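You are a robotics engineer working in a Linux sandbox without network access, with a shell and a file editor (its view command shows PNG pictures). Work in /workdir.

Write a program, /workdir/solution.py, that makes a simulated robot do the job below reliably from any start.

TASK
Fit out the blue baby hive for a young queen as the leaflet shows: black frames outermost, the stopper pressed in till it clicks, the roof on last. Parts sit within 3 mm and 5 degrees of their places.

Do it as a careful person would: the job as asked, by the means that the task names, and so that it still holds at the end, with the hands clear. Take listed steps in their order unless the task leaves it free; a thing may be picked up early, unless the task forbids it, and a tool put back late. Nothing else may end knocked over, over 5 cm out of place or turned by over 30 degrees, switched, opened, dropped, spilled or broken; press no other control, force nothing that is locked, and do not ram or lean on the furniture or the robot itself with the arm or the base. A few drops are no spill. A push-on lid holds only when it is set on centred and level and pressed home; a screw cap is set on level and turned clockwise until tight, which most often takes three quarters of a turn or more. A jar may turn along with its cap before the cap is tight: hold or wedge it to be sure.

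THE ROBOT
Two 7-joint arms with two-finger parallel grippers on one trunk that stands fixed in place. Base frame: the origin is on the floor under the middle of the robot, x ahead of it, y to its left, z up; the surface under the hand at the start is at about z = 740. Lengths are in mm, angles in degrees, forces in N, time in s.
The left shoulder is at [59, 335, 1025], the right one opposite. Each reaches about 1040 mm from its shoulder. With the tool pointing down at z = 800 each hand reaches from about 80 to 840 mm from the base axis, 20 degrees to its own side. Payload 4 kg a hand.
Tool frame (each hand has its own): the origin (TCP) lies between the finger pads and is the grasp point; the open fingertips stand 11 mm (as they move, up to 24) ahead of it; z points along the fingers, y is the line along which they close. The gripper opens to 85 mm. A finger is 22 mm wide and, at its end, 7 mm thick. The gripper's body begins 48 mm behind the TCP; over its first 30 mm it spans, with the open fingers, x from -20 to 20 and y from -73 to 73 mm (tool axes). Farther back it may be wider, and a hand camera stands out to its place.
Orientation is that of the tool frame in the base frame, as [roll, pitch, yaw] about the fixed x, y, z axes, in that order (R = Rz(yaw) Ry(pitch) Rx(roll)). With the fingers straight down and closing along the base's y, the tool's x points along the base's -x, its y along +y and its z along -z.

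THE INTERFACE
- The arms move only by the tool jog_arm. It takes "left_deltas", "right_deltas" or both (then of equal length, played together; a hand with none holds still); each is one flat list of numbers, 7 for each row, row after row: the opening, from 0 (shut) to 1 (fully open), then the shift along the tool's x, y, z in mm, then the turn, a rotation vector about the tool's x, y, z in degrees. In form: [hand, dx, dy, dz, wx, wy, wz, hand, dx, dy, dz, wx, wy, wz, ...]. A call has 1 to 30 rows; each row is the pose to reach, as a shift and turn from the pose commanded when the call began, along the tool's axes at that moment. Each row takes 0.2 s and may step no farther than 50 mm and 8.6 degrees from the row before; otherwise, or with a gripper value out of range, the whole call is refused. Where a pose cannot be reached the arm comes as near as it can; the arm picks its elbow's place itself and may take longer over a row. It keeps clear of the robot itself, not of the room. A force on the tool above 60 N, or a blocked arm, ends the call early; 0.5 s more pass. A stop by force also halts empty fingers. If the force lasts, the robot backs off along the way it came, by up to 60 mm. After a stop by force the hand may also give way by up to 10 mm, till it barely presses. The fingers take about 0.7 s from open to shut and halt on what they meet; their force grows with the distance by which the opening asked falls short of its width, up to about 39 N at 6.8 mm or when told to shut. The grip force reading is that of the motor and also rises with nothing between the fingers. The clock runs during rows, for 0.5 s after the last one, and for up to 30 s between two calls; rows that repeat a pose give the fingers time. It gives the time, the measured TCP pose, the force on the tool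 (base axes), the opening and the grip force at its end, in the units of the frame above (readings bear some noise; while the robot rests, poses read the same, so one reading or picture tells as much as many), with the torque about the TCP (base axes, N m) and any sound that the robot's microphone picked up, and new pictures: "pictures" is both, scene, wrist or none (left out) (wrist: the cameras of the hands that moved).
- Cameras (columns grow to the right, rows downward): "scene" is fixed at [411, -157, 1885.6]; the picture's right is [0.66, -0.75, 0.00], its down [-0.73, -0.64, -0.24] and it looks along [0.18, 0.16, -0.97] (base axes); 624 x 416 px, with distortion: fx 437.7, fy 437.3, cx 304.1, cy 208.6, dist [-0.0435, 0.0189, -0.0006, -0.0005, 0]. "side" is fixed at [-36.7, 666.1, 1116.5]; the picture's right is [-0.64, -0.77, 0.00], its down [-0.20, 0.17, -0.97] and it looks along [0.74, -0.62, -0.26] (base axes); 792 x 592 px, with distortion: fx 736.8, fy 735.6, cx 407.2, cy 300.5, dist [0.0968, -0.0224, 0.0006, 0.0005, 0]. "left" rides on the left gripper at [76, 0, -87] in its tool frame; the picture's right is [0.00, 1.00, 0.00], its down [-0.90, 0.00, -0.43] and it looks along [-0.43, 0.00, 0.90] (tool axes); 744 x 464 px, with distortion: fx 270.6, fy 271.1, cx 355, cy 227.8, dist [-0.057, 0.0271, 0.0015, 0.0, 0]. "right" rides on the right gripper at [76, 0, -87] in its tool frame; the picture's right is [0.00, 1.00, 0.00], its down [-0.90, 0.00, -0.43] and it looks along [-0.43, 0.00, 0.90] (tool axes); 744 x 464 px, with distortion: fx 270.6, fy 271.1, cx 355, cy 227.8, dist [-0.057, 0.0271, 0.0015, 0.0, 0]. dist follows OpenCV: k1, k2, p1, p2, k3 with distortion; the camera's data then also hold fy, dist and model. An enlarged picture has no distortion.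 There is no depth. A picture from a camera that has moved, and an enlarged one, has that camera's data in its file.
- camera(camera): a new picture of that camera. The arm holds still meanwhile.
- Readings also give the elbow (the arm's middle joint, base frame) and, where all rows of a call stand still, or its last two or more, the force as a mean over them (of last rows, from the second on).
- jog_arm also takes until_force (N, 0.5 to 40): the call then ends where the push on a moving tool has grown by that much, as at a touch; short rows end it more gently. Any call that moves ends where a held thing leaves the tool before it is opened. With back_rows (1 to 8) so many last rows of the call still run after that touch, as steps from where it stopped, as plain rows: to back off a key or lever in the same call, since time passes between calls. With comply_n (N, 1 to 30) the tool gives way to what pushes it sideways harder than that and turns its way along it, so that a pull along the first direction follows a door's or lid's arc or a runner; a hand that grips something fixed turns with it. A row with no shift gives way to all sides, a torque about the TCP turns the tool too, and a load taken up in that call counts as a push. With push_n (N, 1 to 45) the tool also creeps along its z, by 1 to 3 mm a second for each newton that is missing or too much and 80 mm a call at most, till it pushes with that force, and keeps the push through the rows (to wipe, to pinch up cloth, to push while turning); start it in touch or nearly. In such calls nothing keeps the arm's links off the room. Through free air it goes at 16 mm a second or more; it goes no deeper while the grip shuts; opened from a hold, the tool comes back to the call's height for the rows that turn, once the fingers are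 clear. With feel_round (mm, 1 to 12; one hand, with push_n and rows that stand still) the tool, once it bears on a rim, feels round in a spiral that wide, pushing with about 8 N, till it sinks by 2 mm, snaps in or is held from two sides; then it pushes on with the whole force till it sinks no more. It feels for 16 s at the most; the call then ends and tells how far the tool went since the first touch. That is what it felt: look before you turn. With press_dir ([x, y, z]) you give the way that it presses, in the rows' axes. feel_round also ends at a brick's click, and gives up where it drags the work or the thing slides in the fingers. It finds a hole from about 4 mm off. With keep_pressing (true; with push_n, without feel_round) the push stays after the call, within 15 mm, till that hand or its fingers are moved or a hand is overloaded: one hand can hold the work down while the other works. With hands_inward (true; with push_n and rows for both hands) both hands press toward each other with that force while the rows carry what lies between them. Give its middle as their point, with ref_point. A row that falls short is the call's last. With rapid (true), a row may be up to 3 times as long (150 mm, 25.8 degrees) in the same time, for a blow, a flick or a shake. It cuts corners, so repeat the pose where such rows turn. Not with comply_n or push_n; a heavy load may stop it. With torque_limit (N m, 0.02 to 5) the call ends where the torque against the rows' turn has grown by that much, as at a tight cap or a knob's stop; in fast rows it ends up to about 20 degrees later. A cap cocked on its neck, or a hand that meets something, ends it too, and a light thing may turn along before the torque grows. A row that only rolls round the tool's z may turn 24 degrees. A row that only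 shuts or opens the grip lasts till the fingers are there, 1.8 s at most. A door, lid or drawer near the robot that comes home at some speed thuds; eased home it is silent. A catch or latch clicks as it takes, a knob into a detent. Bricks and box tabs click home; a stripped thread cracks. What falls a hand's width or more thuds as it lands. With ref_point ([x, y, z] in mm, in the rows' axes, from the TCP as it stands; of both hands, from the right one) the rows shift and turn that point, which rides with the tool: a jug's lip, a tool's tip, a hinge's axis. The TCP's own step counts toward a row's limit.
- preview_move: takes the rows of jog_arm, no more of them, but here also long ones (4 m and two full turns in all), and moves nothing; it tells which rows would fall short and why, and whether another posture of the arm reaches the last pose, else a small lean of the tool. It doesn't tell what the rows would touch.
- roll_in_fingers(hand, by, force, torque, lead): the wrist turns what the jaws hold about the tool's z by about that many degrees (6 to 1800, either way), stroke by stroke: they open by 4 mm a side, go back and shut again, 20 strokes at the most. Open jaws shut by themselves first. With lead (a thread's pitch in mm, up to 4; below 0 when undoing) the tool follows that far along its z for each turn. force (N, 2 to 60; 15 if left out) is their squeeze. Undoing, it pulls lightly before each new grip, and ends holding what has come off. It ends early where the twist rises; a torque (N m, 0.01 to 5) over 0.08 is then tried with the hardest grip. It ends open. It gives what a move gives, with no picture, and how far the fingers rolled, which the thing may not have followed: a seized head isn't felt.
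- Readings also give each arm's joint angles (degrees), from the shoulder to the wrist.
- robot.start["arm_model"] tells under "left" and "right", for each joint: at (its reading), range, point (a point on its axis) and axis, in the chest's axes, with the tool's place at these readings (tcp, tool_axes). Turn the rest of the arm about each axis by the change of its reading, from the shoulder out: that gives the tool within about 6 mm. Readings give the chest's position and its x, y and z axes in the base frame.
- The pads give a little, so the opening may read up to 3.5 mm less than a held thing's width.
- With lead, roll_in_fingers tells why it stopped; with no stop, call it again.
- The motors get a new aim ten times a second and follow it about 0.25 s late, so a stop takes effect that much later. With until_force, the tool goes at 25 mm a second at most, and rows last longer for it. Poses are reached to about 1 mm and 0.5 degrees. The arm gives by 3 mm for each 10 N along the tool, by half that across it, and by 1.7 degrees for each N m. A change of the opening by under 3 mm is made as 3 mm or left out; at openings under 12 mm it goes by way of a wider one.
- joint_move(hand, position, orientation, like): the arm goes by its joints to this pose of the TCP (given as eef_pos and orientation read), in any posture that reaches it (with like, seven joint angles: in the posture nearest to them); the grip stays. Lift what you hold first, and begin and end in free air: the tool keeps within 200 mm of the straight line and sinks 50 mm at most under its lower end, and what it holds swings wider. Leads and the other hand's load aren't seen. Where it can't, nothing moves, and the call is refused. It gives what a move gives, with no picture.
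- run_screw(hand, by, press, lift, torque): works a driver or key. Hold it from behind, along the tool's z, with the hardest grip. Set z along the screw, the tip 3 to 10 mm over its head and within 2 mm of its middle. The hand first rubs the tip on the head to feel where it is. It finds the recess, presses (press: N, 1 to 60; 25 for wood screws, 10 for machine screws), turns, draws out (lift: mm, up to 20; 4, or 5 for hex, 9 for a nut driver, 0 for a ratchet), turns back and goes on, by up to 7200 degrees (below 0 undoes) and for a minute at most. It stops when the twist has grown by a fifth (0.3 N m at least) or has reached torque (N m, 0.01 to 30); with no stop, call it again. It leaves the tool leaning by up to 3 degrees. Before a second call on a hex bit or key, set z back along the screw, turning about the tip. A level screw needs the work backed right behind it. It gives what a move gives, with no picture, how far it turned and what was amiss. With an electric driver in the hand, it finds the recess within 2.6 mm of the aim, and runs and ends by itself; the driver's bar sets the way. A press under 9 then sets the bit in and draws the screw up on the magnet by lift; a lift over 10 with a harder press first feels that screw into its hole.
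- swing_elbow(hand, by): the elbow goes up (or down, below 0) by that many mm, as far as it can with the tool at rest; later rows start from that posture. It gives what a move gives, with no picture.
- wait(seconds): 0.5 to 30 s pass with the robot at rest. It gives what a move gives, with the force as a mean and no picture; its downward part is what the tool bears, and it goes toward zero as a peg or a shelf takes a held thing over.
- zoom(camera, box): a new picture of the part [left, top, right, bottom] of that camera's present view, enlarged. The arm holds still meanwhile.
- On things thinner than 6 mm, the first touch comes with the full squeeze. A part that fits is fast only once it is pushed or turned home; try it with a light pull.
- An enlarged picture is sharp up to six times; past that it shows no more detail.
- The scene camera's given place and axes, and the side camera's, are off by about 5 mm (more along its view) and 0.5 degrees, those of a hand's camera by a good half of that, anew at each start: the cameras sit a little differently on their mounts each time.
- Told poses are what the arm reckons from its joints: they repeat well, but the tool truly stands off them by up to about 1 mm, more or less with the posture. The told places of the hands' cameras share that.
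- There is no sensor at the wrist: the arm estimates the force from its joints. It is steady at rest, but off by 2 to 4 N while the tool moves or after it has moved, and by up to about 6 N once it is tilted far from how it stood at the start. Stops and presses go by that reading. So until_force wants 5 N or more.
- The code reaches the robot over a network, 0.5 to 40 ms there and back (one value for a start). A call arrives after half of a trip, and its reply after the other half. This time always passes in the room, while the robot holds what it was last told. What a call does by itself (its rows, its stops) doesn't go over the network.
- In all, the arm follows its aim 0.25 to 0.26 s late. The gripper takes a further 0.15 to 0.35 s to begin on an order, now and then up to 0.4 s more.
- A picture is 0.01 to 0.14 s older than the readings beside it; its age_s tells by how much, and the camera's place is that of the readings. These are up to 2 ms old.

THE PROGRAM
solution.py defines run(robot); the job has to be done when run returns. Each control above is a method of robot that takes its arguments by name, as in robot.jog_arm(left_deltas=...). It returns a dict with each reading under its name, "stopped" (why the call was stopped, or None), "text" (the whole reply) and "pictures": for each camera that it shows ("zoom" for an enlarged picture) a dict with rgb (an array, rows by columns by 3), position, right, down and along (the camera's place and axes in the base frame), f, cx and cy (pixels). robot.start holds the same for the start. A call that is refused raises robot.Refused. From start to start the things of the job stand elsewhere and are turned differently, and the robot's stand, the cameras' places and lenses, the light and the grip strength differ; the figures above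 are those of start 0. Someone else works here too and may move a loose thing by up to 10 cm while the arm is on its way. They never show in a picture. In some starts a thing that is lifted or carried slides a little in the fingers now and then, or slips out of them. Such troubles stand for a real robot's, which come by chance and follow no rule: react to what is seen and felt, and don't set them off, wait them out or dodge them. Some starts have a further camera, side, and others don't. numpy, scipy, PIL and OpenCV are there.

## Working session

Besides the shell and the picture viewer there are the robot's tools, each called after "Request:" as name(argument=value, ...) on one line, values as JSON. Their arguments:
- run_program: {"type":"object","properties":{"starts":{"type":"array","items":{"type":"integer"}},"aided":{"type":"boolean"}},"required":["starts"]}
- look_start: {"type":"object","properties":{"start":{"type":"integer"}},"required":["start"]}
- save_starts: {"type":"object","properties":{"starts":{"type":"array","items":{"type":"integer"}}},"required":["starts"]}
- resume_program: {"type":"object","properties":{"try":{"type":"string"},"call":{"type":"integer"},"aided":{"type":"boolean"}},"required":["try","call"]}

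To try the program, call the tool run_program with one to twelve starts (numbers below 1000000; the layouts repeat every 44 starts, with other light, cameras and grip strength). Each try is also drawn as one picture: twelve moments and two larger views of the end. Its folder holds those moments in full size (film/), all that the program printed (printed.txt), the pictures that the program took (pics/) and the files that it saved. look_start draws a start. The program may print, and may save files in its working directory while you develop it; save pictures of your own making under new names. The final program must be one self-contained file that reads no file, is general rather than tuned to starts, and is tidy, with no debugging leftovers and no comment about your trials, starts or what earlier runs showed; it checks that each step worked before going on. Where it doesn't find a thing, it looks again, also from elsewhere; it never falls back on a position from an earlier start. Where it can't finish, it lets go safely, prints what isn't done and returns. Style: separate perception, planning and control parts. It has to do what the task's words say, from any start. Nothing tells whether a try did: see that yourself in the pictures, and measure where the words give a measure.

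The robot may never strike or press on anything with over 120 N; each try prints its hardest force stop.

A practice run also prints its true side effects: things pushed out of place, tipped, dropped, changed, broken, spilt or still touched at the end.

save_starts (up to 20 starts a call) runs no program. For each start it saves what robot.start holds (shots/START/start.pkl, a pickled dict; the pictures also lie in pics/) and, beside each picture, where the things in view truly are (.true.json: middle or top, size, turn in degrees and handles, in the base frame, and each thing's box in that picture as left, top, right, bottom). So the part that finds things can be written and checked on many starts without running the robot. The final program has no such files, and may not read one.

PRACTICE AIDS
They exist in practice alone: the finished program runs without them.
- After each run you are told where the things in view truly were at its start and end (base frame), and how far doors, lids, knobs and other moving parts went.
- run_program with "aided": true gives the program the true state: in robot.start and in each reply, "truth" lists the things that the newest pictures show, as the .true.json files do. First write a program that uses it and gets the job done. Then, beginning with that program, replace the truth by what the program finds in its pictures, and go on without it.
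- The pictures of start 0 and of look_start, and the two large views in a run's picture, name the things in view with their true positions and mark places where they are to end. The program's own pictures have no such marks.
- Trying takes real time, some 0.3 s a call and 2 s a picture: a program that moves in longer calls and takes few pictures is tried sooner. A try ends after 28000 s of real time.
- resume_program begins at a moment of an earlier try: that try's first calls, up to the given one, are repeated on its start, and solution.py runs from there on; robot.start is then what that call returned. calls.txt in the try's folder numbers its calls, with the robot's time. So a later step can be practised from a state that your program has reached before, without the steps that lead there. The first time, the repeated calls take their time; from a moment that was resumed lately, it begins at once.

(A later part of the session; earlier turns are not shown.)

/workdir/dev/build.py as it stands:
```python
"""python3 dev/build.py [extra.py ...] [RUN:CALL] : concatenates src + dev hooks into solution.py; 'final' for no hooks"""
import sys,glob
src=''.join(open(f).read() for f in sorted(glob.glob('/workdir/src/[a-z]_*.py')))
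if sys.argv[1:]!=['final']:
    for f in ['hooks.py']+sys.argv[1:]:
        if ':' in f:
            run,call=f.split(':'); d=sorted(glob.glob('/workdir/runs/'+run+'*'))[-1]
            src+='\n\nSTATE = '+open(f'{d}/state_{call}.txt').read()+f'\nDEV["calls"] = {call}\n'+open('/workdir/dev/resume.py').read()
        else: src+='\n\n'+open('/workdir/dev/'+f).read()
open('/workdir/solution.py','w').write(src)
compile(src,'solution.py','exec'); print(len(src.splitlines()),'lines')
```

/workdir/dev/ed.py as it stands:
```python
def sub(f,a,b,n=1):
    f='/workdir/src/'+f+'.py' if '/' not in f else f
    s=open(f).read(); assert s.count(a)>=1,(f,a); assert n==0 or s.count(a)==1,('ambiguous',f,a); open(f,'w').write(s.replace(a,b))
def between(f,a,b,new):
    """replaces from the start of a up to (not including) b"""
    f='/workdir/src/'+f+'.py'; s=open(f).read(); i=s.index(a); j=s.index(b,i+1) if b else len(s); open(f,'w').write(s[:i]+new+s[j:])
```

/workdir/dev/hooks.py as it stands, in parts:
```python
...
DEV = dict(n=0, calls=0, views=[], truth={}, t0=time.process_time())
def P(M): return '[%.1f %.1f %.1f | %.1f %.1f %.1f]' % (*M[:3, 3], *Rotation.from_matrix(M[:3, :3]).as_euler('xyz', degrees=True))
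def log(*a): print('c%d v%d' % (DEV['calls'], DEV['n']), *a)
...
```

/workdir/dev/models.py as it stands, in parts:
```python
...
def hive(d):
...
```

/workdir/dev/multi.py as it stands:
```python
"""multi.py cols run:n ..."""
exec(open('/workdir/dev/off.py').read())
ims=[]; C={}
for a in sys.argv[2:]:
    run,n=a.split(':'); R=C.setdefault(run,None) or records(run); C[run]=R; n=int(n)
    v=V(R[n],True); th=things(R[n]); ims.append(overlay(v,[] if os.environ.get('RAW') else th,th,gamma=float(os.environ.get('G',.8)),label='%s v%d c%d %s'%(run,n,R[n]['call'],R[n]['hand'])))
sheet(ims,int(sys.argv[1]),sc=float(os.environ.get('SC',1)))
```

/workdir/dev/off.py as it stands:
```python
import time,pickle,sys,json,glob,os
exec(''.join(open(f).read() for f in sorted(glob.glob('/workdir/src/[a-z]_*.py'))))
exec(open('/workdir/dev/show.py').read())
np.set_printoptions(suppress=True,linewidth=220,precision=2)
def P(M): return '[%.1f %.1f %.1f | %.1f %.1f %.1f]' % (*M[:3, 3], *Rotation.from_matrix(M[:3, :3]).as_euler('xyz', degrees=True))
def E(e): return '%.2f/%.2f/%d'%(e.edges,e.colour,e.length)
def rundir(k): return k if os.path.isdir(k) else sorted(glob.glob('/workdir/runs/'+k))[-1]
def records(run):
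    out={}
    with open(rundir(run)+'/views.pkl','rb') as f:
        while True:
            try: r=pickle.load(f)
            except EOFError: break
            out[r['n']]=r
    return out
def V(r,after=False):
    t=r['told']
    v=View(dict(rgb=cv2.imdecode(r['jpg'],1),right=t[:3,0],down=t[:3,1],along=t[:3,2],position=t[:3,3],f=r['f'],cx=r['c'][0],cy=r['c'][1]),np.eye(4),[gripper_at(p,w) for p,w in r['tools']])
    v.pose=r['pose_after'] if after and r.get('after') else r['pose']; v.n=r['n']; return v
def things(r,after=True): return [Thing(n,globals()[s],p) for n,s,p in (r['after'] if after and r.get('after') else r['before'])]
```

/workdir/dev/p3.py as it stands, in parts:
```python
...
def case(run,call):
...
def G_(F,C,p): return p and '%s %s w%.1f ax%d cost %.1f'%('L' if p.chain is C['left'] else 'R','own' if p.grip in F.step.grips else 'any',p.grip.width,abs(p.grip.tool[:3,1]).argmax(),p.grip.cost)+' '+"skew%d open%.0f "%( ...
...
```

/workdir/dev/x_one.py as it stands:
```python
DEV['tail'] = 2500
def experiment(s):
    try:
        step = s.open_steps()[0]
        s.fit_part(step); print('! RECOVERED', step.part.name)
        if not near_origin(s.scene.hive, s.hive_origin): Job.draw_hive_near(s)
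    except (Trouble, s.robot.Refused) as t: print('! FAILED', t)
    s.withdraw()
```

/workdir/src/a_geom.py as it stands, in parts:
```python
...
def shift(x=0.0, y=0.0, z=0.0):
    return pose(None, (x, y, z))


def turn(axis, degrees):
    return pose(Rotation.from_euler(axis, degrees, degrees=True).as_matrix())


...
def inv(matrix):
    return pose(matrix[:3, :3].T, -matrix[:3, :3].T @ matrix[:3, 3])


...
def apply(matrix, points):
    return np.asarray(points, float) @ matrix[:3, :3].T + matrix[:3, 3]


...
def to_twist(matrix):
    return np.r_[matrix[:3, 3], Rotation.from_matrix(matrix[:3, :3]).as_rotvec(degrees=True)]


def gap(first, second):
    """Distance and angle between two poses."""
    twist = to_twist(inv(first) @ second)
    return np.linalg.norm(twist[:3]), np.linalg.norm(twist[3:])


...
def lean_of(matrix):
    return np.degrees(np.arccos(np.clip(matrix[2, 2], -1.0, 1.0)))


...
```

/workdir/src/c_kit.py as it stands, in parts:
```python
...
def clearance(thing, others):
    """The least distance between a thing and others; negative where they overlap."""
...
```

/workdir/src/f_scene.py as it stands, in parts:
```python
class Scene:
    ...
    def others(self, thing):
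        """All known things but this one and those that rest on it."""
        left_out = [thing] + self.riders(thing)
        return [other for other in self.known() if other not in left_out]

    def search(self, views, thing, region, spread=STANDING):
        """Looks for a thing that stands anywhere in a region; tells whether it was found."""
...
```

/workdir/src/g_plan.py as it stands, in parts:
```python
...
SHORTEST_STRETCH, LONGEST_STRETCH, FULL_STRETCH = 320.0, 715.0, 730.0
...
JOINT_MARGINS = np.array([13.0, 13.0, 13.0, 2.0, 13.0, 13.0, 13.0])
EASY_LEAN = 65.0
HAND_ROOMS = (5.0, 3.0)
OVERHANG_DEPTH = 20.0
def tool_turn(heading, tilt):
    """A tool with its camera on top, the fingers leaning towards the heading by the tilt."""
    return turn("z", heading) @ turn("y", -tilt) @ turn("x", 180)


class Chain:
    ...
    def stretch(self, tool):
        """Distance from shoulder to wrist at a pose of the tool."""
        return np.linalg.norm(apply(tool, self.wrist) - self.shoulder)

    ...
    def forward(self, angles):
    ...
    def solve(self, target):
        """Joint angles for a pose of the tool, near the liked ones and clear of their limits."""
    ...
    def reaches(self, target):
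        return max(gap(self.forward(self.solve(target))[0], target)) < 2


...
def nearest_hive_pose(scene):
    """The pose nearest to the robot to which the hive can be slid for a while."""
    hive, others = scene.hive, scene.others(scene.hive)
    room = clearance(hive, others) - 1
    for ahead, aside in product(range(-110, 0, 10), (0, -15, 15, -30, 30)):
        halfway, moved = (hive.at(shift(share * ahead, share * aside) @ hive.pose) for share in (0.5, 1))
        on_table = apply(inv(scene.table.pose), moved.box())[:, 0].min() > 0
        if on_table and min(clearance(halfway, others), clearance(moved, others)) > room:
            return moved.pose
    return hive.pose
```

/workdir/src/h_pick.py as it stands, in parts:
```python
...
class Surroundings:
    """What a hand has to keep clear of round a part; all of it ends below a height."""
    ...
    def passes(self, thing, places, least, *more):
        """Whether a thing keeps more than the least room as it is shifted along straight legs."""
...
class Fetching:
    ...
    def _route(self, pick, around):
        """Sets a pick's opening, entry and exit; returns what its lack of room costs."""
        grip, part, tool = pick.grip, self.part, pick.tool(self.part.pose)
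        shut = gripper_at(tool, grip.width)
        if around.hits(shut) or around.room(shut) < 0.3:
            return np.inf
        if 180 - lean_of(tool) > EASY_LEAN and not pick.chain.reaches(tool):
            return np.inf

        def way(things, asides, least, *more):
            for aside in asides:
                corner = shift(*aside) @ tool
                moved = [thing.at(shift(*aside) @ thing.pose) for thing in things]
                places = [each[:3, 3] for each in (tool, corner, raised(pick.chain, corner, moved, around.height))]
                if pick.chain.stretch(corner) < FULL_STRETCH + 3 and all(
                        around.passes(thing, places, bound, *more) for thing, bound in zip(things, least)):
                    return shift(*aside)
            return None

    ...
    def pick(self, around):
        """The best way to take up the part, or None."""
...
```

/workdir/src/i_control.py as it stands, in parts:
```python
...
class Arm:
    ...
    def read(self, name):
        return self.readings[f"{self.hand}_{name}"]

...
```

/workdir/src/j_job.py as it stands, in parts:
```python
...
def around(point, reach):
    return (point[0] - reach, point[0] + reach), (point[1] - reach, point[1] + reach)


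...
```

```bash
cd /workdir && grep -n -A45 'located c150' runs/021_start0/log.txt | cut -c1-260; grep -B8 'take_up failed' runs/021_start0/log.txt | grep until | cut -c1-260; grep table runs/021_start0/log.txt
```

```text
82:! located c150 v20 queen excluder [520.  67. 742.] lean 90 err 1.3 tilt 90
83-c150 v20 plan queen excluder R any w4.0 ax0 cost 8.1 skew0 open18 [462.5 57.8 742.0 | 90.0 -0.0 87.2] (array([-29.97,   1.45,   0.  ]), array([ 0., -0., -0.])) cpu 1.3
84-! plan R any w4.0 ax0 cost 8.1 skew0 open18
85-   .c151 jog_a l t344 [520.0, 340.5, 1040.1] w 85.3 0.1 F [0.9, -0.1, -2.4] q [84, -13, 77, 124, 40, 23, -36]   
86-   .c152 jog_a l t345 [520.1, 340.2, 1040.2] w 85.3 0.1 F [0.7, -0.9, -2.4] q [84, -12, 77, 124, 40, 22, -36]   
87-   .c153 jog_a r t350 [353.1, 109.1, 898.2] w 85.3 0.1 F [0.6, 1.4, 3.5] q [56, 53, -46, 93, 80, 92, -144]   
88-   .c154 jog_a r t351 [353.2, 109.0, 898.1] w 85.3 0.1 F [0.6, 1.4, 3.5] q [56, 53, -46, 94, 80, 92, -144]   
89-   .c156 jog_a r t355 [480.7, 34.2, 908.4] w 85.3 0.0 F [1.5, 1.8, 1.7] q [2, 56, -77, 92, 66, 68, -48]   
90-   .c157 jog_a r t356 [480.7, 34.3, 908.8] w 85.3 0.1 F [1.5, 1.7, 1.7] q [2, 56, -77, 92, 66, 68, -48]   
91-   .c159 jog_a r t360 [537.7, -104.0, 898.3] w 85.3 0.0 F [0.4, 3.4, 0.7] q [-35, 96, -109, 92, 64, 71, 41]   
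92-   .c160 jog_a r t361 [537.6, -103.9, 898.3] w 85.3 0.0 F [0.3, 3.4, 0.8] q [-35, 96, -109, 92, 64, 71, 41]   
93-   .c162 jog_a r t365 [419.2, -20.1, 958.8] w 85.3 0.0 F [0.0, 2.1, 2.5] q [-14, 28, -73, 124, 78, 32, -71]   
94-   .c163 jog_a r t366 [419.3, -20.1, 958.7] w 85.3 0.0 F [0.0, 2.2, 2.5] q [-14, 28, -74, 124, 78, 32, -71]   
95-c164 v24 confirm_fallen queen excluder True [508.6 115.5 741.9 | 96.5 89.5 18.7]
96-   .c165 jog_a r t368 [419.0, -20.5, 958.6] w 18.5 0.1 F [1.1, 1.9, 2.6] q [-14, 28, -73, 124, 78, 32, -72]   
97-   .c166 jog_a r t369 [418.7, -20.4, 967.6] w 18.5 0.0 F [0.7, 2.8, 2.0] q [-16, 28, -75, 123, 75, 32, -69]   
98-   .c167 joint r t374 [431.8, 61.2, 1009.7] w 18.5 0.1 F [0.3, 3.4, 3.6] q [66, 51, -22, 113, 102, 104, -70]   
99-   .c168 jog_a r t375 [431.0, 61.3, 949.6] w 18.5 0.1 F [0.6, 3.1, 5.4] q [73, 58, -12, 112, 100, 99, -78]   
100-   .c169 jog_a r t382 [431.7, 60.3, 781.8] w 18.5 0.0 F [0.9, 5.5, 4.8] q [74, 81, -9, 100, 102, 99, -90] {'until_force': 6.0}  {'right hand out of reach, approached as far as the arm can': "row 6 (row 6: the arm would meet the robot's body; short by 10.0 
101-   .c170 jog_a r t384 [401.6, 62.7, 782.0] w 18.5 0.0 F [0.9, 2.4, 5.0] q [79, 81, -8, 101, 97, 98, -91]   
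102-   .c171 jog_a r t390 [401.1, 62.5, 990.2] w 18.5 0.1 F [0.7, 3.2, 5.2] q [78, 51, -10, 114, 95, 97, -74]   
103-! take_up failed c171
104-c171 v24 plan queen excluder R any w4.0 ax0 cost 8.6 skew0 open18 [457.7 76.7 741.4 | 89.5 -0.2 87.2] (array([-29.96,   1.45,  -0.24]), array([ 0., -0.,  0.])) cpu 1.8
105-! plan R any w4.0 ax0 cost 8.6 skew0 open18
106-   .c172 jog_a r t394 [401.1, 62.5, 990.0] w 85.3 0.0 F [0.6, 3.2, 5.2] q [78, 52, -10, 114, 95, 97, -74]   
107-   .c173 jog_a r t395 [401.6, 62.1, 1059.5] w 85.3 0.0 F [-0.6, 3.3, 5.0] q [78, 42, -11, 114, 95, 96, -65]   
108-   .c174 joint r t400 [352.0, 110.0, 957.2] w 85.3 0.0 F [1.1, 2.1, 5.1] q [54, 49, -51, 91, 78, 97, -138]   
109-   .c175 jog_a r t401 [352.4, 109.6, 897.7] w 85.3 0.1 F [-0.5, 2.3, 3.9] q [55, 55, -49, 93, 82, 94, -144]   
110-   .c177 jog_a r t405 [479.7, 35.1, 908.3] w 85.3 0.0 F [0.9, 3.0, 0.1] q [2, 57, -79, 92, 68, 70, -49]   
111-   .c178 jog_a r t406 [479.7, 35.2, 908.6] w 85.3 0.0 F [0.9, 3.0, 0.1] q [2, 57, -79, 92, 68, 70, -49]   
112-   .c180 jog_a r t410 [536.6, -102.2, 897.9] w 85.3 0.0 F [0.7, 2.9, 0.4] q [-34, 97, -111, 93, 65, 72, 40]   
113-   .c181 jog_a r t410 [536.5, -102.1, 898.0] w 85.3 0.1 F [0.7, 2.9, 0.3] q [-34, 97, -111, 93, 65, 72, 40]   
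114-   .c183 jog_a r t414 [417.9, -19.0, 958.8] w 85.3 0.0 F [-0.1, 2.3, 1.8] q [-15, 32, -78, 124, 80, 37, -73]   
115-   .c184 jog_a r t415 [417.9, -19.0, 958.6] w 85.3 0.0 F [-0.1, 2.3, 1.8] q [-15, 32, -78, 124, 80, 37, -73]   
116-c185 v28 confirm_fallen queen excluder True [508.7 115.6 741.8 | 85.5 89.7 7.7]
117-   .c186 jog_a r t418 [417.9, -19.0, 958.7] w 18.5 0.1 F [0.0, 2.3, 1.8] q [-15, 32, -78, 124, 80, 37, -73]   
118-   .c187 jog_a r t419 [418.0, -19.1, 967.8] w 18.5 0.0 F [-0.1, 1.6, 2.0] q [-17, 31, -80, 123, 77, 37, -71]   
119-   .c188 joint r t423 [427.5, 78.3, 1009.9] w 18.5 0.2 F [0.1, 4.3, 4.8] q [68, 52, -21, 110, 102, 104, -67]   
120-   .c189 jog_a r t424 [427.7, 78.1, 949.8] w 18.5 0.0 F [0.5, 2.7, 4.0] q [71, 59, -16, 109, 101, 101, -75]   
121-   .c190 jog_a r t432 [428.1, 78.3, 782.7] w 18.5 0.0 F [-0.1, 3.1, 4.5] q [76, 81, -9, 97, 101, 99, -87] {'until_force': 6.0}  {'right hand out of reach, approached as far as the arm can': "row 6 (row 6: the arm would meet the robot's body; short by 11.0 
122-   .c191 jog_a r t433 [398.1, 79.8, 782.7] w 18.5 0.1 F [1.6, 3.4, 5.1] q [80, 81, -8, 97, 96, 98, -88]   
123-   .c192 jog_a r t440 [397.2, 79.6, 990.7] w 18.5 0.1 F [0.8, 4.2, 4.2] q [79, 52, -10, 110, 94, 97, -72]   
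124-! take_up failed c192
125-c192 v28 plan queen excluder R any w4.0 ax0 cost 9.0 skew0 open18 [455.2 95.0 741.5 | 89.7 -0.1 87.1] (array([-29.96,   1.49,  -0.16]), array([ 0., -0.,  0.])) cpu 2.0
126-! plan R any w4.0 ax0 cost 9.0 skew0 open18
127-   .c193 jog_a r t444 [397.2, 79.6, 990.7] w 85.3 0.0 F [1.0, 3.3, 4.5] q [79, 52, -10, 110, 94, 97, -72]   
   .c169 jog_a r t382 [431.7, 60.3, 781.8] w 18.5 0.0 F [0.9, 5.5, 4.8] q [74, 81, -9, 100, 102, 99, -90] {'until_force': 6.0}  {'right hand out of reach, approached as far as the arm can': "row 6 (row 6: the arm would meet the robot's body; short by 10.0 mm a
   .c190 jog_a r t432 [428.1, 78.3, 782.7] w 18.5 0.0 F [-0.1, 3.1, 4.5] q [76, 81, -9, 97, 101, 99, -87] {'until_force': 6.0}  {'right hand out of reach, approached as far as the arm can': "row 6 (row 6: the arm would meet the robot's body; short by 11.0 mm a
   .c211 jog_a r t481 [425.5, 96.4, 784.4] w 18.5 0.1 F [1.0, 3.0, 6.0] q [76, 81, -9, 94, 100, 98, -84] {'until_force': 6.0}  {'right hand out of reach, approached as far as the arm can': "row 6 (row 6: the arm would meet the robot's body; short by 13.0 mm an
   .c232 jog_a r t532 [436.2, 40.7, 781.5] w 17.9 0.1 F [0.5, 3.6, 4.4] q [73, 81, -9, 103, 102, 100, -92] {'until_force': 6.0}  {'right hand out of reach, approached as far as the arm can': "row 6 (row 6: the arm would meet the robot's body; short by 10.0 mm 
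   .c253 jog_a r t582 [438.4, 28.4, 783.0] w 17.9 0.1 F [0.4, 3.7, 6.2] q [74, 81, -7, 106, 102, 99, -95] {'until_force': 6.0}  {'right hand out of reach, approached as far as the arm can': "row 6 (row 6: the arm would meet the robot's body; short by 11.0 mm a
   .c276 jog_a l t648 [435.8, 50.1, 778.2] w 17.9 0.1 F [-0.3, 0.8, -0.8] q [70, 82, -9, 111, 95, 99, -101] {'until_force': 6.0}  {'left hand out of reach, approached as far as the arm can': "row 6 (row 6: the arm would meet the robot's body; short by 4.0 mm a
   .c297 jog_a l t705 [431.6, 67.6, 782.0] w 17.9 0.0 F [-0.5, 0.8, -2.3] q [72, 82, -7, 113, 93, 98, -104] {'until_force': 6.0}  {'left hand out of reach, approached as far as the arm can': "row 6 (row 6: the arm would meet the robot's body; short by 7.0 mm a
   .c318 jog_a l t762 [428.8, 79.4, 785.2] w 18.5 0.1 F [1.7, 0.6, -1.6] q [72, 82, -7, 116, 93, 98, -108] {'until_force': 6.0}  {'left hand out of reach, approached as far as the arm can': "row 6 (row 6: the arm would meet the robot's body; short by 11.0 mm a
   .c339 jog_a l t820 [437.8, 29.6, 780.2] w 17.9 0.1 F [-0.2, -0.7, -1.0] q [73, 81, -5, 92, 79, 96, -84] {'until_force': 6.0}  {'left hand out of reach, approached as far as the arm can': "row 6 (row 6: the arm would meet the robot's body; short by 7.0 mm an
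c118 v12 table True [499.0 94.8 740.1 | 0.0 0.0 0.4] 0.69/0.82/2835
```

View /workdir/runs/021_start0/film.png

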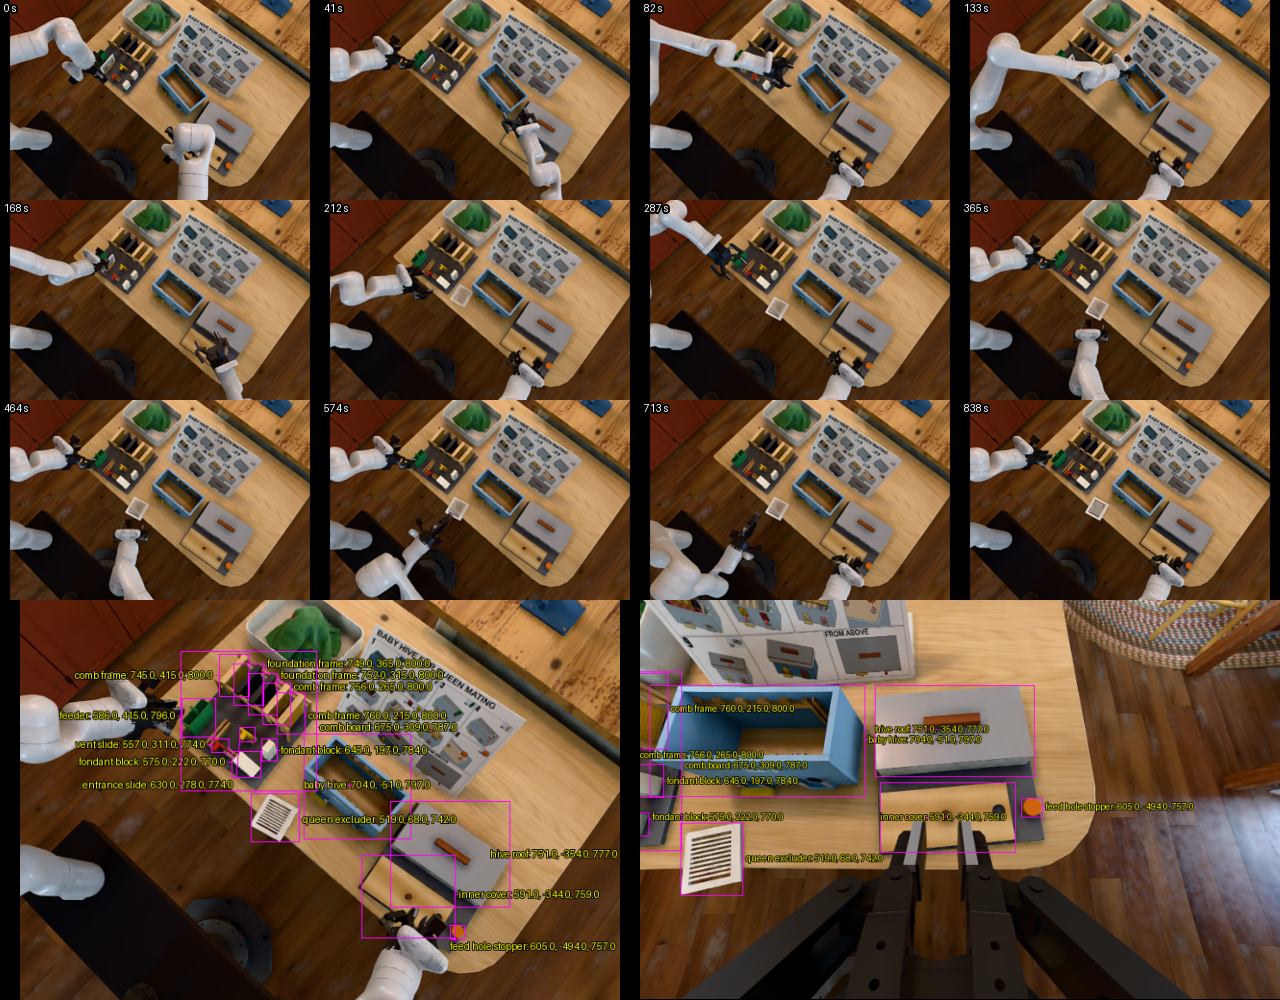

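```bash
cd /workdir && ls runs/021_start0 | grep state; cat > dev/x_prev.py <<'EOF'
DEV['tail'] = 9000
def experiment(s):
    first = True
    for arm in (s.right, s.left):
      for y in (-150, 60, 250):
        for roll in (90, -90):
            out = []
            for heading in (-60, -45, -30, -15, 0, 15, 30, 45, 60, 75):
                tool = shift(445, y, 742) @ tool_turn(-arm.side * heading, 90) @ turn('z', roll)
                rows = [float(v) for t in (shift(z=200) @ tool, tool) for v in (0.3, *to_twist(inv(arm.aim) @ t))]
                try: r = s.robot.preview_move(**{arm.hand + '_deltas': rows}); tx = r['text']
                except s.robot.Refused as e: tx = 'REF ' + str(e)
                if first or heading == 0 and y == 60 and roll == 90: print('!', {k: v for k, v in r.items()}); first = False
                log(arm.hand, y, roll, heading, arm.chain.reaches(tool), apply(tool, arm.chain.wrist).round(), tx.replace('\n', ' '))
EOF
python3 dev/build.py trace.py x_prev.py 020_start0:78
```

```text
state_124.txt
state_78.txt
state_84.txt
2720 lines
```

Request:
resume_program(try="020_start0", call=78, aided=false)

```text
start 0: the program ran to its end; ended at 180 s after 120 calls; force stops 0; side effects: none; picture: runs/022_start0/film.png
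truly, at the start (base frame, mm): baby hive middle [741.0, -49.0, 797.0], turned -99.0 degrees; queen excluder middle [592.0, 346.0, 796.0], turned -86.0 degrees; feeder middle [586.0, 415.0, 796.0], turned -86.0 degrees; fondant block middle [643.0, 196.0, 784.0], turned -86.0 degrees; entrance slide middle [630.0, 278.0, 774.0], turned -86.0 degrees; fondant block middle [573.0, 191.0, 784.0], turned -86.0 degrees; vent slide middle [560.0, 272.0, 774.0], turned -86.0 degrees; foundation frame middle [749.0, 365.0, 800.0], turned -86.0 degrees; comb frame middle [745.0, 415.0, 800.0], turned -86.0 degrees; comb frame middle [756.0, 265.0, 800.0], turned -86.0 degrees; comb frame middle [760.0, 215.0, 800.0], turned -86.0 degrees; foundation frame middle [752.0, 315.0, 800.0], turned -86.0 degrees; inner cover middle [591.0, -344.0, 759.0], turned -85.0 degrees; hive roof middle [751.0, -354.0, 777.0], turned -85.0 degrees; feed hole stopper middle [605.0, -494.0, 757.0], turned -85.0 degrees; comb board middle [675.0, 309.0, 787.0], turned -86.0 degrees
truly, at the end (base frame, mm): baby hive middle [704.0, -51.0, 797.0], turned -90.0 degrees; queen excluder middle [591.0, 97.0, 742.0], turned 148.0 degrees; feeder middle [586.0, 415.0, 796.0], turned -86.0 degrees; fondant block middle [645.0, 197.0, 784.0], turned -86.0 degrees; entrance slide middle [630.0, 278.0, 774.0], turned -86.0 degrees; fondant block middle [575.0, 222.0, 770.0], turned -87.0 degrees; vent slide middle [557.0, 311.0, 774.0], turned -86.0 degrees; foundation frame middle [749.0, 365.0, 800.0], turned -86.0 degrees; comb frame middle [745.0, 415.0, 800.0], turned -86.0 degrees; comb frame middle [756.0, 265.0, 800.0], turned -86.0 degrees; comb frame middle [760.0, 215.0, 800.0], turned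 -86.0 degrees; foundation frame middle [752.0, 315.0, 800.0], turned -86.0 degrees; inner cover middle [591.0, -344.0, 759.0], turned -85.0 degrees; hive roof middle [751.0, -354.0, 777.0], turned -85.0 degrees; feed hole stopper middle [605.0, -494.0, 757.0], turned -85.0 degrees; roof board middle [681.0, -360.0, 744.0], turned -85.0 degrees
! {'stopped': None, 'text': 'right hand would fall short: row 1, 2 (row 1: joint 2, 6 at its end (1 is at the shoulder); short by 92.0 mm and 66.0 degrees; another posture of the arm reaches the last pose)', 'right hand would fall short': 'row 1, 2 (row 1: joint 2, 6 at its end (1 is at the shoulder); short by 92.0 mm and 66.0 degrees; another posture of the arm reaches the last pose)', 'pictures': {}}
! {'stopped': None, 'text': 'right hand would fall short: row 1, 2 (row 1: joint 2, 4 at its end (1 is at the shoulder); short by 174.0 mm and 52.0 degrees; no clear posture reaches the last pose from here; it does with the tool turned by [0.0, 11.0, -11.0] degrees about the base axes)', 'right hand would fall short': 'row 1, 2 (row 1: joint 2, 4 at its end (1 is at the shoulder); short by 174.0 mm and 52.0 degrees; no clear posture reaches the last pose from here; it does with the tool turned by [0.0, 11.0, -11.0] degrees about the base axes)', 'pictures': {}}
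! {'stopped': None, 'text': "left hand would fall short: row 2 (row 2: the arm would meet the robot's body; short by 48.0 mm and 0.0 degrees; no clear posture reaches the last pose from here; it does with the tool turned by [0.0, 11.0, -11.0] degrees about the base axes)", 'left hand would fall short': "row 2 (row 2: the arm would meet the robot's body; short by 48.0 mm and 0.0 degrees; no clear posture reaches the last pose from here; it does with the tool turned by [0.0, 11.0, -11.0] degrees about the base axes)", 'pictures': {}}
```

```bash
cd /workdir && python3 - <<'EOF'
import re
for l in open('runs/022_start0/log.txt'):
    m=re.match(r'c\d+ v\d+ (left|right) (\S+) (\S+) (\S+) (\S+) (\[.*?\]) (.*)',l)
    if m:
        t=m.group(7)
        k='OTHER' if 'another posture' in t else 'NO' if 'no clear posture' in t else 'ok' if 'fall short' not in t else '?'+t
        print(m.group(1),m.group(2),m.group(3),m.group(4),m.group(5),m.group(6),k,'body' if 'body' in t else '', (re.search(r'turned by (\[.*?\])',t) or [0,''])[1])
EOF
```

```text
right -150 90 -60 False [290. 118. 742.] OTHER  
right -150 90 -45 False [226.  69. 742.] OTHER  
right -150 90 -30 False [177.   5. 742.] NO  [-5.0, -9.0, -11.0]
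right -150 90 -15 False [146. -70. 742.] NO  [3.0, 10.0, -11.0]
right -150 90 0 False [ 135. -150.  742.] NO  [0.0, 11.0, -11.0]
right -150 90 15 False [ 146. -230.  742.] NO  [-3.0, 10.0, -11.0]
right -150 90 30 False [ 177. -305.  742.] NO  [-5.0, 9.0, -11.0]
right -150 90 45 False [ 226. -369.  742.] OTHER  
right -150 90 60 True [ 290. -418.  742.] ok  
right -150 90 75 True [ 365. -449.  742.] ok  
right -150 -90 -60 True [290. 118. 742.] ok  
right -150 -90 -45 True [226.  69. 742.] ok  
right -150 -90 -30 True [177.   5. 742.] NO  [8.0, 13.0, 0.0]
right -150 -90 -15 True [146. -70. 742.] NO  [4.0, 14.0, 0.0]
right -150 -90 0 True [ 135. -150.  742.] NO  [0.0, 15.0, 0.0]
right -150 -90 15 True [ 146. -230.  742.] NO  [-4.0, 14.0, 0.0]
right -150 -90 30 False [ 177. -305.  742.] NO  [-7.0, 13.0, 0.0]
right -150 -90 45 False [ 226. -369.  742.] OTHER  
right -150 -90 60 False [ 290. -418.  742.] ok  
right -150 -90 75 True [ 365. -449.  742.] OTHER  
right 60 90 -60 False [290. 328. 742.] NO  [26.0, 15.0, 0.0]
right 60 90 -45 False [226. 279. 742.] OTHER  
right 60 90 -30 False [177. 215. 742.] NO  [5.0, 9.0, -11.0]
right 60 90 -15 False [146. 140. 742.] NO  [3.0, 10.0, -11.0]
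right 60 90 0 False [135.  60. 742.] NO  [0.0, 11.0, -11.0]
right 60 90 15 False [146. -20. 742.] NO  [-3.0, 10.0, -11.0]
right 60 90 30 False [177. -95. 742.] NO  [-5.0, 9.0, -11.0]
right 60 90 45 False [ 226. -159.  742.] ok  
right 60 90 60 False [ 290. -208.  742.] ok  
right 60 90 75 False [ 365. -239.  742.] ok  
right 60 -90 -60 False [290. 328. 742.] NO  [26.0, 15.0, 0.0]
right 60 -90 -45 False [226. 279. 742.] ok  
right 60 -90 -30 True [177. 215. 742.] NO body [8.0, 13.0, 0.0]
right 60 -90 -15 True [146. 140. 742.] NO body [4.0, 14.0, 0.0]
right 60 -90 0 True [135.  60. 742.] NO  [0.0, 15.0, 0.0]
right 60 -90 15 True [146. -20. 742.] NO  [-4.0, 14.0, 0.0]
right 60 -90 30 False [177. -95. 742.] NO  [-7.0, 13.0, 0.0]
right 60 -90 45 False [ 226. -159.  742.] OTHER  
right 60 -90 60 False [ 290. -208.  742.] ok  
right 60 -90 75 False [ 365. -239.  742.] ok  
right 250 90 -60 False [290. 518. 742.] NO  
right 250 90 -45 False [226. 469. 742.] NO  
right 250 90 -30 False [177. 405. 742.] NO  [11.0, 18.0, 21.0]
right 250 90 -15 False [146. 330. 742.] NO body [3.0, 10.0, 11.0]
right 250 90 0 False [135. 250. 742.] NO body [0.0, 11.0, -11.0]
right 250 90 15 False [146. 170. 742.] NO body [-3.0, 10.0, -11.0]
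right 250 90 30 False [177.  95. 742.] NO body [-5.0, 9.0, -11.0]
right 250 90 45 False [226.  31. 742.] ok  
right 250 90 60 False [290. -18. 742.] ok  
right 250 90 75 False [365. -49. 742.] ok  
right 250 -90 -60 False [290. 518. 742.] NO  
right 250 -90 -45 False [226. 469. 742.] NO  
right 250 -90 -30 False [177. 405. 742.] NO  [11.0, 18.0, 21.0]
right 250 -90 -15 True [146. 330. 742.] NO  [3.0, 10.0, 11.0]
right 250 -90 0 True [135. 250. 742.] NO body [0.0, 15.0, 0.0]
right 250 -90 15 True [146. 170. 742.] NO body [-4.0, 14.0, 0.0]
right 250 -90 30 True [177.  95. 742.] NO body [-7.0, 13.0, 0.0]
right 250 -90 45 True [226.  31. 742.] ok  
right 250 -90 60 False [290. -18. 742.] ok  
right 250 -90 75 False [365. -49. 742.] ok  
left -150 90 -60 False [ 290. -418.  742.] NO  
left -150 90 -45 False [ 226. -369.  742.] NO  [-15.0, 15.0, -21.0]
left -150 90 -30 False [ 177. -305.  742.] NO body [-5.0, 9.0, -11.0]
left -150 90 -15 True [ 146. -230.  742.] NO body [-3.0, 10.0, -11.0]
left -150 90 0 True [ 135. -150.  742.] NO body [0.0, 11.0, -11.0]
left -150 90 15 True [146. -70. 742.] NO body [3.0, 10.0, -11.0]
left -150 90 30 False [177.   5. 742.] NO body [-5.0, -9.0, -11.0]
left -150 90 45 False [226.  69. 742.] ok  
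left -150 90 60 False [290. 118. 742.] ok  
left -150 90 75 False [365. 149. 742.] ok  
left -150 -90 -60 False [ 290. -418.  742.] NO  
left -150 -90 -45 False [ 226. -369.  742.] NO  [-15.0, 15.0, -21.0]
left -150 -90 -30 False [ 177. -305.  742.] NO  [-8.0, 13.0, 0.0]
left -150 -90 -15 False [ 146. -230.  742.] NO  [-4.0, 14.0, 0.0]
left -150 -90 0 False [ 135. -150.  742.] NO  [0.0, 15.0, 0.0]
left -150 -90 15 False [146. -70. 742.] NO body [4.0, 14.0, 0.0]
left -150 -90 30 False [177.   5. 742.] NO body [7.0, 13.0, 0.0]
left -150 -90 45 False [226.  69. 742.] ok  
left -150 -90 60 False [290. 118. 742.] ok  
left -150 -90 75 False [365. 149. 742.] ok  
left 60 90 -60 False [ 290. -208.  742.] ok  
left 60 90 -45 True [ 226. -159.  742.] ok  
left 60 90 -30 True [177. -95. 742.] NO body [-5.0, 9.0, -11.0]
left 60 90 -15 True [146. -20. 742.] NO body [-3.0, 10.0, -11.0]
left 60 90 0 True [135.  60. 742.] NO body [0.0, 11.0, -11.0]
left 60 90 15 True [146. 140. 742.] NO  [3.0, 10.0, -11.0]
left 60 90 30 True [177. 215. 742.] NO  [-5.0, -9.0, -11.0]
left 60 90 45 False [226. 279. 742.] OTHER  
left 60 90 60 False [290. 328. 742.] OTHER  
left 60 90 75 False [365. 359. 742.] OTHER  
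left 60 -90 -60 False [ 290. -208.  742.] OTHER  
left 60 -90 -45 False [ 226. -159.  742.] OTHER  
left 60 -90 -30 False [177. -95. 742.] NO  [-8.0, 13.0, 0.0]
left 60 -90 -15 False [146. -20. 742.] NO body [-4.0, 14.0, 0.0]
left 60 -90 0 False [135.  60. 742.] NO body [0.0, 15.0, 0.0]
left 60 -90 15 False [146. 140. 742.] NO  [4.0, 14.0, 0.0]
left 60 -90 30 False [177. 215. 742.] NO  [7.0, 13.0, 0.0]
left 60 -90 45 False [226. 279. 742.] OTHER  
left 60 -90 60 False [290. 328. 742.] ok  
left 60 -90 75 True [365. 359. 742.] ok  
left 250 90 -60 True [290. -18. 742.] ok  
left 250 90 -45 True [226.  31. 742.] ok  
left 250 90 -30 True [177.  95. 742.] NO body [-5.0, 9.0, -11.0]
left 250 90 -15 True [146. 170. 742.] NO  [-3.0, 10.0, -11.0]
left 250 90 0 True [135. 250. 742.] NO  [0.0, 11.0, 11.0]
left 250 90 15 False [146. 330. 742.] NO  [3.0, 10.0, -11.0]
left 250 90 30 False [177. 405. 742.] NO  [-5.0, -9.0, -11.0]
left 250 90 45 False [226. 469. 742.] OTHER  
left 250 90 60 False [290. 518. 742.] OTHER  
left 250 90 75 True [365. 549. 742.] OTHER  
left 250 -90 -60 False [290. -18. 742.] OTHER body 
left 250 -90 -45 False [226.  31. 742.] ok  
left 250 -90 -30 False [177.  95. 742.] NO body [-8.0, 13.0, 0.0]
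left 250 -90 -15 False [146. 170. 742.] NO  [-4.0, 14.0, 0.0]
left 250 -90 0 False [135. 250. 742.] NO  [0.0, 11.0, 11.0]
left 250 -90 15 False [146. 330. 742.] NO  [3.0, 10.0, 11.0]
left 250 -90 30 False [177. 405. 742.] NO  [7.0, 13.0, 0.0]
left 250 -90 45 True [226. 469. 742.] OTHER  
left 250 -90 60 True [290. 518. 742.] ok  
left 250 -90 75 False [365. 549. 742.] ok  
```

```bash
cd /workdir && cat > /tmp/e1.py <<'EOF'
exec(open('/workdir/dev/ed.py').read())
sub('g_plan',"""        return max(gap(self.forward(self.solve(target))[0], target)) < 2
""","""        x, _, z = apply(target, self.wrist)
        return (x > TRUNK_FRONT or z > TRUNK_TOP) and max(gap(self.forward(self.solve(target))[0], target)) < 2
""")
sub('g_plan',"EASY_LEAN = 65.0\n","TRUNK_FRONT, TRUNK_TOP = 215.0, 815.0\nEASY_LEAN = 65.0\n")
sub('h_pick',"""        if 180 - lean_of(tool) > EASY_LEAN and not pick.chain.reaches(tool):
            return np.inf

""","""        low = 180 - lean_of(tool) > EASY_LEAN
        if low and not pick.chain.reaches(tool):
            return np.inf

""")
sub('h_pick',"""                if pick.chain.stretch(corner) < FULL_STRETCH + 3 and all(
                        around.passes(thing, places, bound, *more) for thing, bound in zip(things, least)):
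""","""                reached = pick.chain.reaches(corner) if low else pick.chain.stretch(corner) < FULL_STRETCH + 3
                if reached and all(around.passes(thing, places, bound, *more) for thing, bound in zip(things, least)):
""")
EOF
python3 /tmp/e1.py; python3 dev/p3.py 021_start0:150; cat runs/021_start0/calls.txt | sed -n 120,126p; head -3 runs/021_start0/calls.txt; grep -n 'c12[2-6] ' runs/021_start0/log.txt | cut -c1-200
```

```text
start0 150 queen excluder inhive [-119. -196.    0.] lean 90 -> L any w4.0 ax0 cost 9.8 skew0 open18 [467.0 30.0 742.0 | -90.0 0.0 -47.8] 2.6s
120 264.7 s jog_arm
121 266.4 s jog_arm
122 268.9 s jog_arm
123 271.9 s jog_arm
124 276.4 s jog_arm
125 278.3 s jog_arm
126 280.0 s jog_arm
1 12.1 s joint_move
2 23.3 s joint_move
3 26.5 s jog_arm
51:   .c122 jog_a l t269 [593.6, 97.9, 769.8] w 0.0 29.0 F [-4.8, 0.0, 8.3] q [46, 47, 22, 108, 34, 1, -68] {'push_n': 8.0}  
52:   .c123 jog_a l t272 [523.1, 66.6, 769.8] w 0.0 28.9 F [-0.4, 1.0, 8.0] q [61, 47, 30, 116, 28, -2, -72] {'push_n': 8.0}  
53:   .c124 jog_a l t276 [522.3, 67.2, 901.6] w 0.0 31.4 F [-2.3, -1.1, -1.9] q [55, 28, 20, 111, 26, 21, -62]   
54:   .c125 jog_a l t278 [522.3, 67.2, 901.5] w 85.3 0.0 F [-2.2, -1.0, -1.8] q [55, 28, 20, 111, 26, 21, -62]   
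55:   .c126 jog_a l t280 [523.0, 66.3, 1025.9] w 85.3 0.0 F [-2.3, -0.4, -2.6] q [51, 17, 14, 99, 21, 43, -51]   
```

```bash
cd /workdir && python3 dev/build.py trace.py x_one.py 021_start0:124
```

```text
2717 lines
```

Request:
resume_program(try="021_start0", call=124, aided=true)

```text
start 0: the program ran to its end; ended at 630 s after 150 calls; force stops 0; side effects: none; picture: runs/023_start0/film.png
truly, at the start (base frame, mm): baby hive middle [741.0, -49.0, 797.0], turned -99.0 degrees; queen excluder middle [592.0, 346.0, 796.0], turned -86.0 degrees; feeder middle [586.0, 415.0, 796.0], turned -86.0 degrees; fondant block middle [643.0, 196.0, 784.0], turned -86.0 degrees; entrance slide middle [630.0, 278.0, 774.0], turned -86.0 degrees; fondant block middle [573.0, 191.0, 784.0], turned -86.0 degrees; vent slide middle [560.0, 272.0, 774.0], turned -86.0 degrees; foundation frame middle [749.0, 365.0, 800.0], turned -86.0 degrees; comb frame middle [745.0, 415.0, 800.0], turned -86.0 degrees; comb frame middle [756.0, 265.0, 800.0], turned -86.0 degrees; comb frame middle [760.0, 215.0, 800.0], turned -86.0 degrees; foundation frame middle [752.0, 315.0, 800.0], turned -86.0 degrees; inner cover middle [591.0, -344.0, 759.0], turned -85.0 degrees; hive roof middle [751.0, -354.0, 777.0], turned -85.0 degrees; feed hole stopper middle [605.0, -494.0, 757.0], turned -85.0 degrees; comb board middle [675.0, 309.0, 787.0], turned -86.0 degrees
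truly, at the end (base frame, mm): baby hive middle [704.0, -51.0, 797.0], turned -90.0 degrees; queen excluder middle [715.0, -126.0, 798.0], turned 90.0 degrees; feeder middle [586.0, 415.0, 796.0], turned -86.0 degrees; fondant block middle [645.0, 197.0, 784.0], turned -86.0 degrees; entrance slide middle [630.0, 278.0, 774.0], turned -86.0 degrees; fondant block middle [575.0, 222.0, 770.0], turned -87.0 degrees; vent slide middle [557.0, 311.0, 774.0], turned -86.0 degrees; foundation frame middle [749.0, 365.0, 800.0], turned -86.0 degrees; comb frame middle [745.0, 415.0, 800.0], turned -86.0 degrees; comb frame middle [756.0, 265.0, 800.0], turned -86.0 degrees; comb frame middle [760.0, 215.0, 800.0], turned -86.0 degrees; foundation frame middle [752.0, 315.0, 800.0], turned -86.0 degrees; inner cover middle [591.0, -344.0, 759.0], turned -85.0 degrees; hive roof middle [751.0, -354.0, 777.0], turned -85.0 degrees; feed hole stopper middle [605.0, -494.0, 757.0], turned -85.0 degrees; comb board middle [675.0, 309.0, 787.0], turned -86.0 degrees
! located c160 v10 queen excluder [520.  67. 742.] lean 90 err 1.4 tilt 90
! plan None
! drag c166 ('L', '[521.7 68.3 770.4 | 180.0 -30.0 0.0]', array([ -0., -15.,  -0.])) 4s
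! located c198 v20 queen excluder [520.  52. 742.] lean 90 err 1.5 tilt 90
! plan L any w4.0 ax0 cost 9.8 skew0 open18
! meet c221 v25 w4.0 ax0
! RECOVERED queen excluder
```

```bash
cd /workdir && python3 dev/p3.py 020_start2:265; python3 dev/multi.py 2 020_start2:70 020_start2:71 020_start2:72 020_start2:73; cat > /tmp/q.py <<'EOF'
exec(open('/workdir/dev/p3.py').read().split("if __name__=='__main__':\n  for arg in sys.argv[1:]:\n    run,_,ids=arg.partition(':')\n    for call")[0])
sc,F,p,C=case('020_start2',265)
print(P(sc.hive.pose),P(inv(sc.hive.pose)@F.part.pose), C['left'].shoulder, C['right'].shoulder, C['left'].wrist)
for dx in (0,-20,-40,-60,-80,-100):
    sc,F,p,C=case('020_start2',265)
    for t in (sc.hive,sc.excluder,sc.feeder,*sc.fondants): t.pose=shift(dx)@t.pose
    print(dx,G_(F,C,F.pick(Surroundings(F.part,sc.others(F.part),sc.table,p["height"]))), [(o.name,round(clearance(sc.hive,[o]))) for o in sc.others(sc.hive) if clearance(sc.hive,[o])<24])
EOF
python3 /tmp/q.py
```

```text
start2 265 fondant block inhive [-41.  11.  21.] lean 90 -> R any w35.0 ax1 cost 6.7 skew6 open57 [712.2 -18.5 782.5 | 165.4 5.1 147.6] 4.6s
[692.7 -48.5 740.1 | 0.1 0.0 -99.3] [-64.7 -16.0 20.7 | -44.0 -89.5 -86.5] [  57.1  334.5 1025. ] [  58.3 -335.1 1025. ] [   0.1    0.1 -309.5]
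0 R any w35.0 ax1 cost 6.7 skew6 open57 [712.2 -18.5 782.5 | 165.4 5.1 147.6] [('queen excluder', 0), ('feeder', -1), ('fondant block', 2), ('fondant block', 0)]
-20 R any w35.0 ax1 cost 3.0 skew3 open67 [689.9 -8.7 773.1 | -179.9 -0.5 -13.8] [('queen excluder', 0), ('feeder', -1), ('fondant block', 2), ('fondant block', 0)]
-40 R any w35.0 ax1 cost 3.0 skew3 open67 [669.9 -8.7 773.1 | -179.9 -0.5 -13.8] [('queen excluder', 0), ('feeder', -1), ('fondant block', 2), ('fondant block', 0)]
-60 R any w35.0 ax1 cost 3.0 skew3 open67 [649.9 -8.7 773.1 | -179.9 -0.5 -13.8] [('queen excluder', 0), ('feeder', -1), ('fondant block', 2), ('fondant block', 0)]
-80 R any w35.0 ax1 cost 3.0 skew3 open67 [629.9 -8.7 773.1 | -179.9 -0.5 -13.8] [('queen excluder', 0), ('feeder', -1), ('fondant block', 2), ('fondant block', 0)]
-100 R any w35.0 ax1 cost 3.0 skew3 open67 [609.9 -8.7 773.1 | -179.9 -0.5 -13.8] [('queen excluder', 0), ('feeder', -1), ('fondant block', 2), ('fondant block', 0)]
```

View /workdir/m.png

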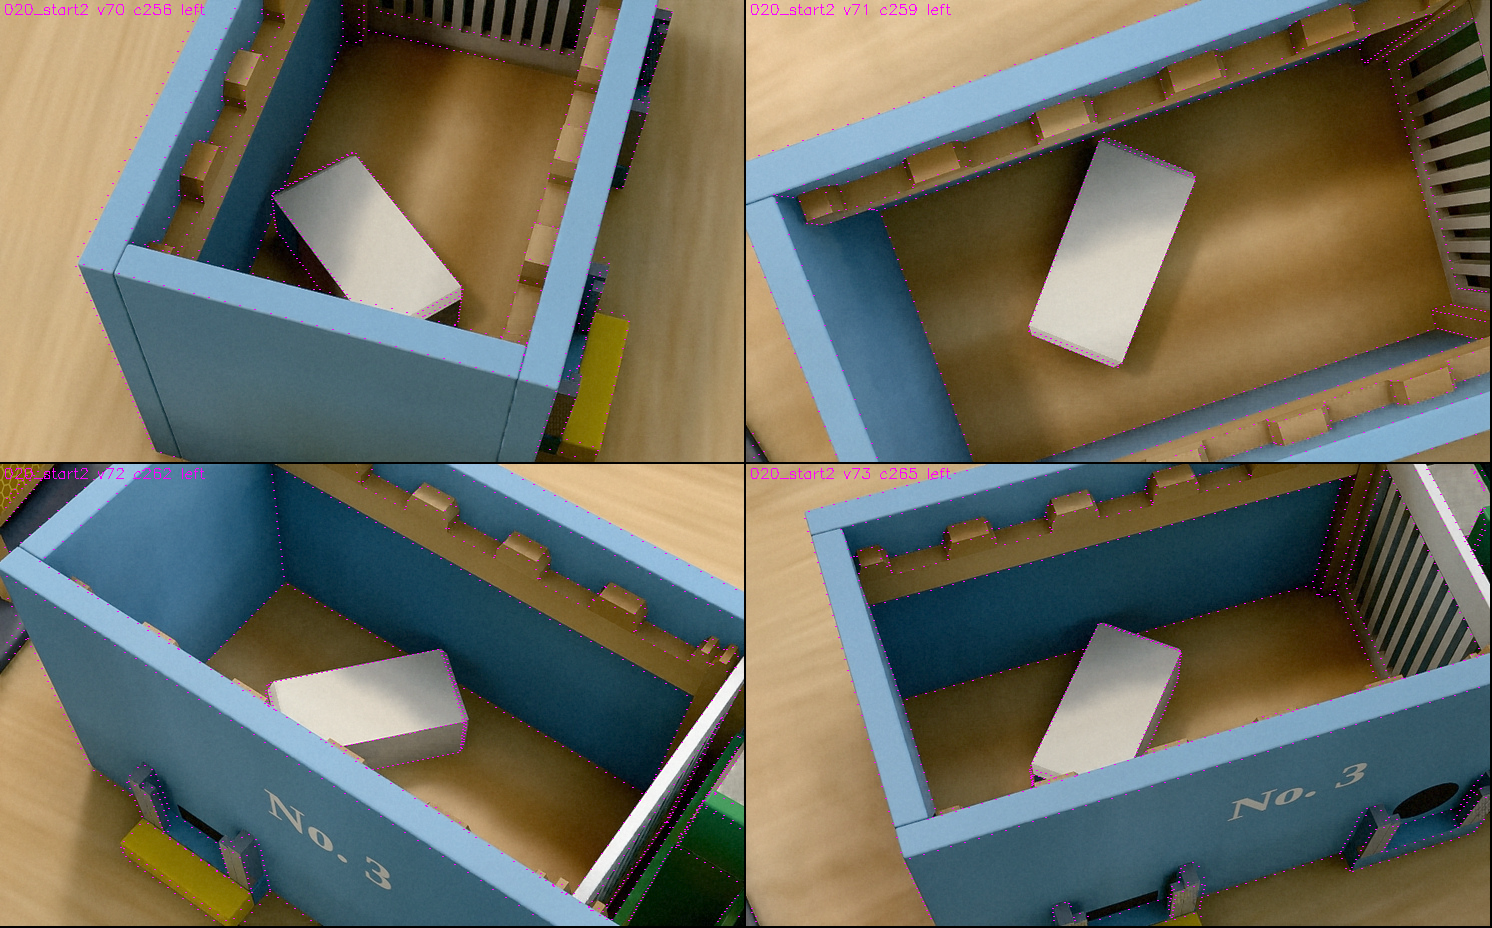

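```bash
cd /workdir && cat > /tmp/e1.py <<'EOF'
exec(open('/workdir/dev/ed.py').read())
sub('g_plan',"    room = clearance(hive, others) - 1\n","    room = min(clearance(hive, others) - 1, 8)\n")
EOF
python3 /tmp/e1.py; ls runs/020_start2 | grep state | tr '\n' ' '; ls runs/020_start6 | grep state | tr '\n' ' '; python3 dev/build.py trace.py x_one.py 020_start2:237
```

```text
state_1018.txt state_1124.txt state_119.txt state_1235.txt state_1254.txt state_1317.txt state_1329.txt state_134.txt state_1372.txt state_1384.txt state_1573.txt state_1688.txt state_1722.txt state_1760.txt state_1807.txt state_1819.txt state_211.txt state_237.txt state_268.txt state_286.txt state_357.txt state_430.txt state_46.txt state_470.txt state_574.txt state_680.txt state_726.txt state_806.txt state_83.txt state_912.txt state_1022.txt state_1034.txt state_110.txt state_1131.txt state_1273.txt state_193.txt state_232.txt state_246.txt state_414.txt state_434.txt state_549.txt state_561.txt state_60.txt state_624.txt state_654.txt state_685.txt state_697.txt state_740.txt state_755.txt state_857.txt state_933.txt state_951.txt state_97.txt 2717 lines
```

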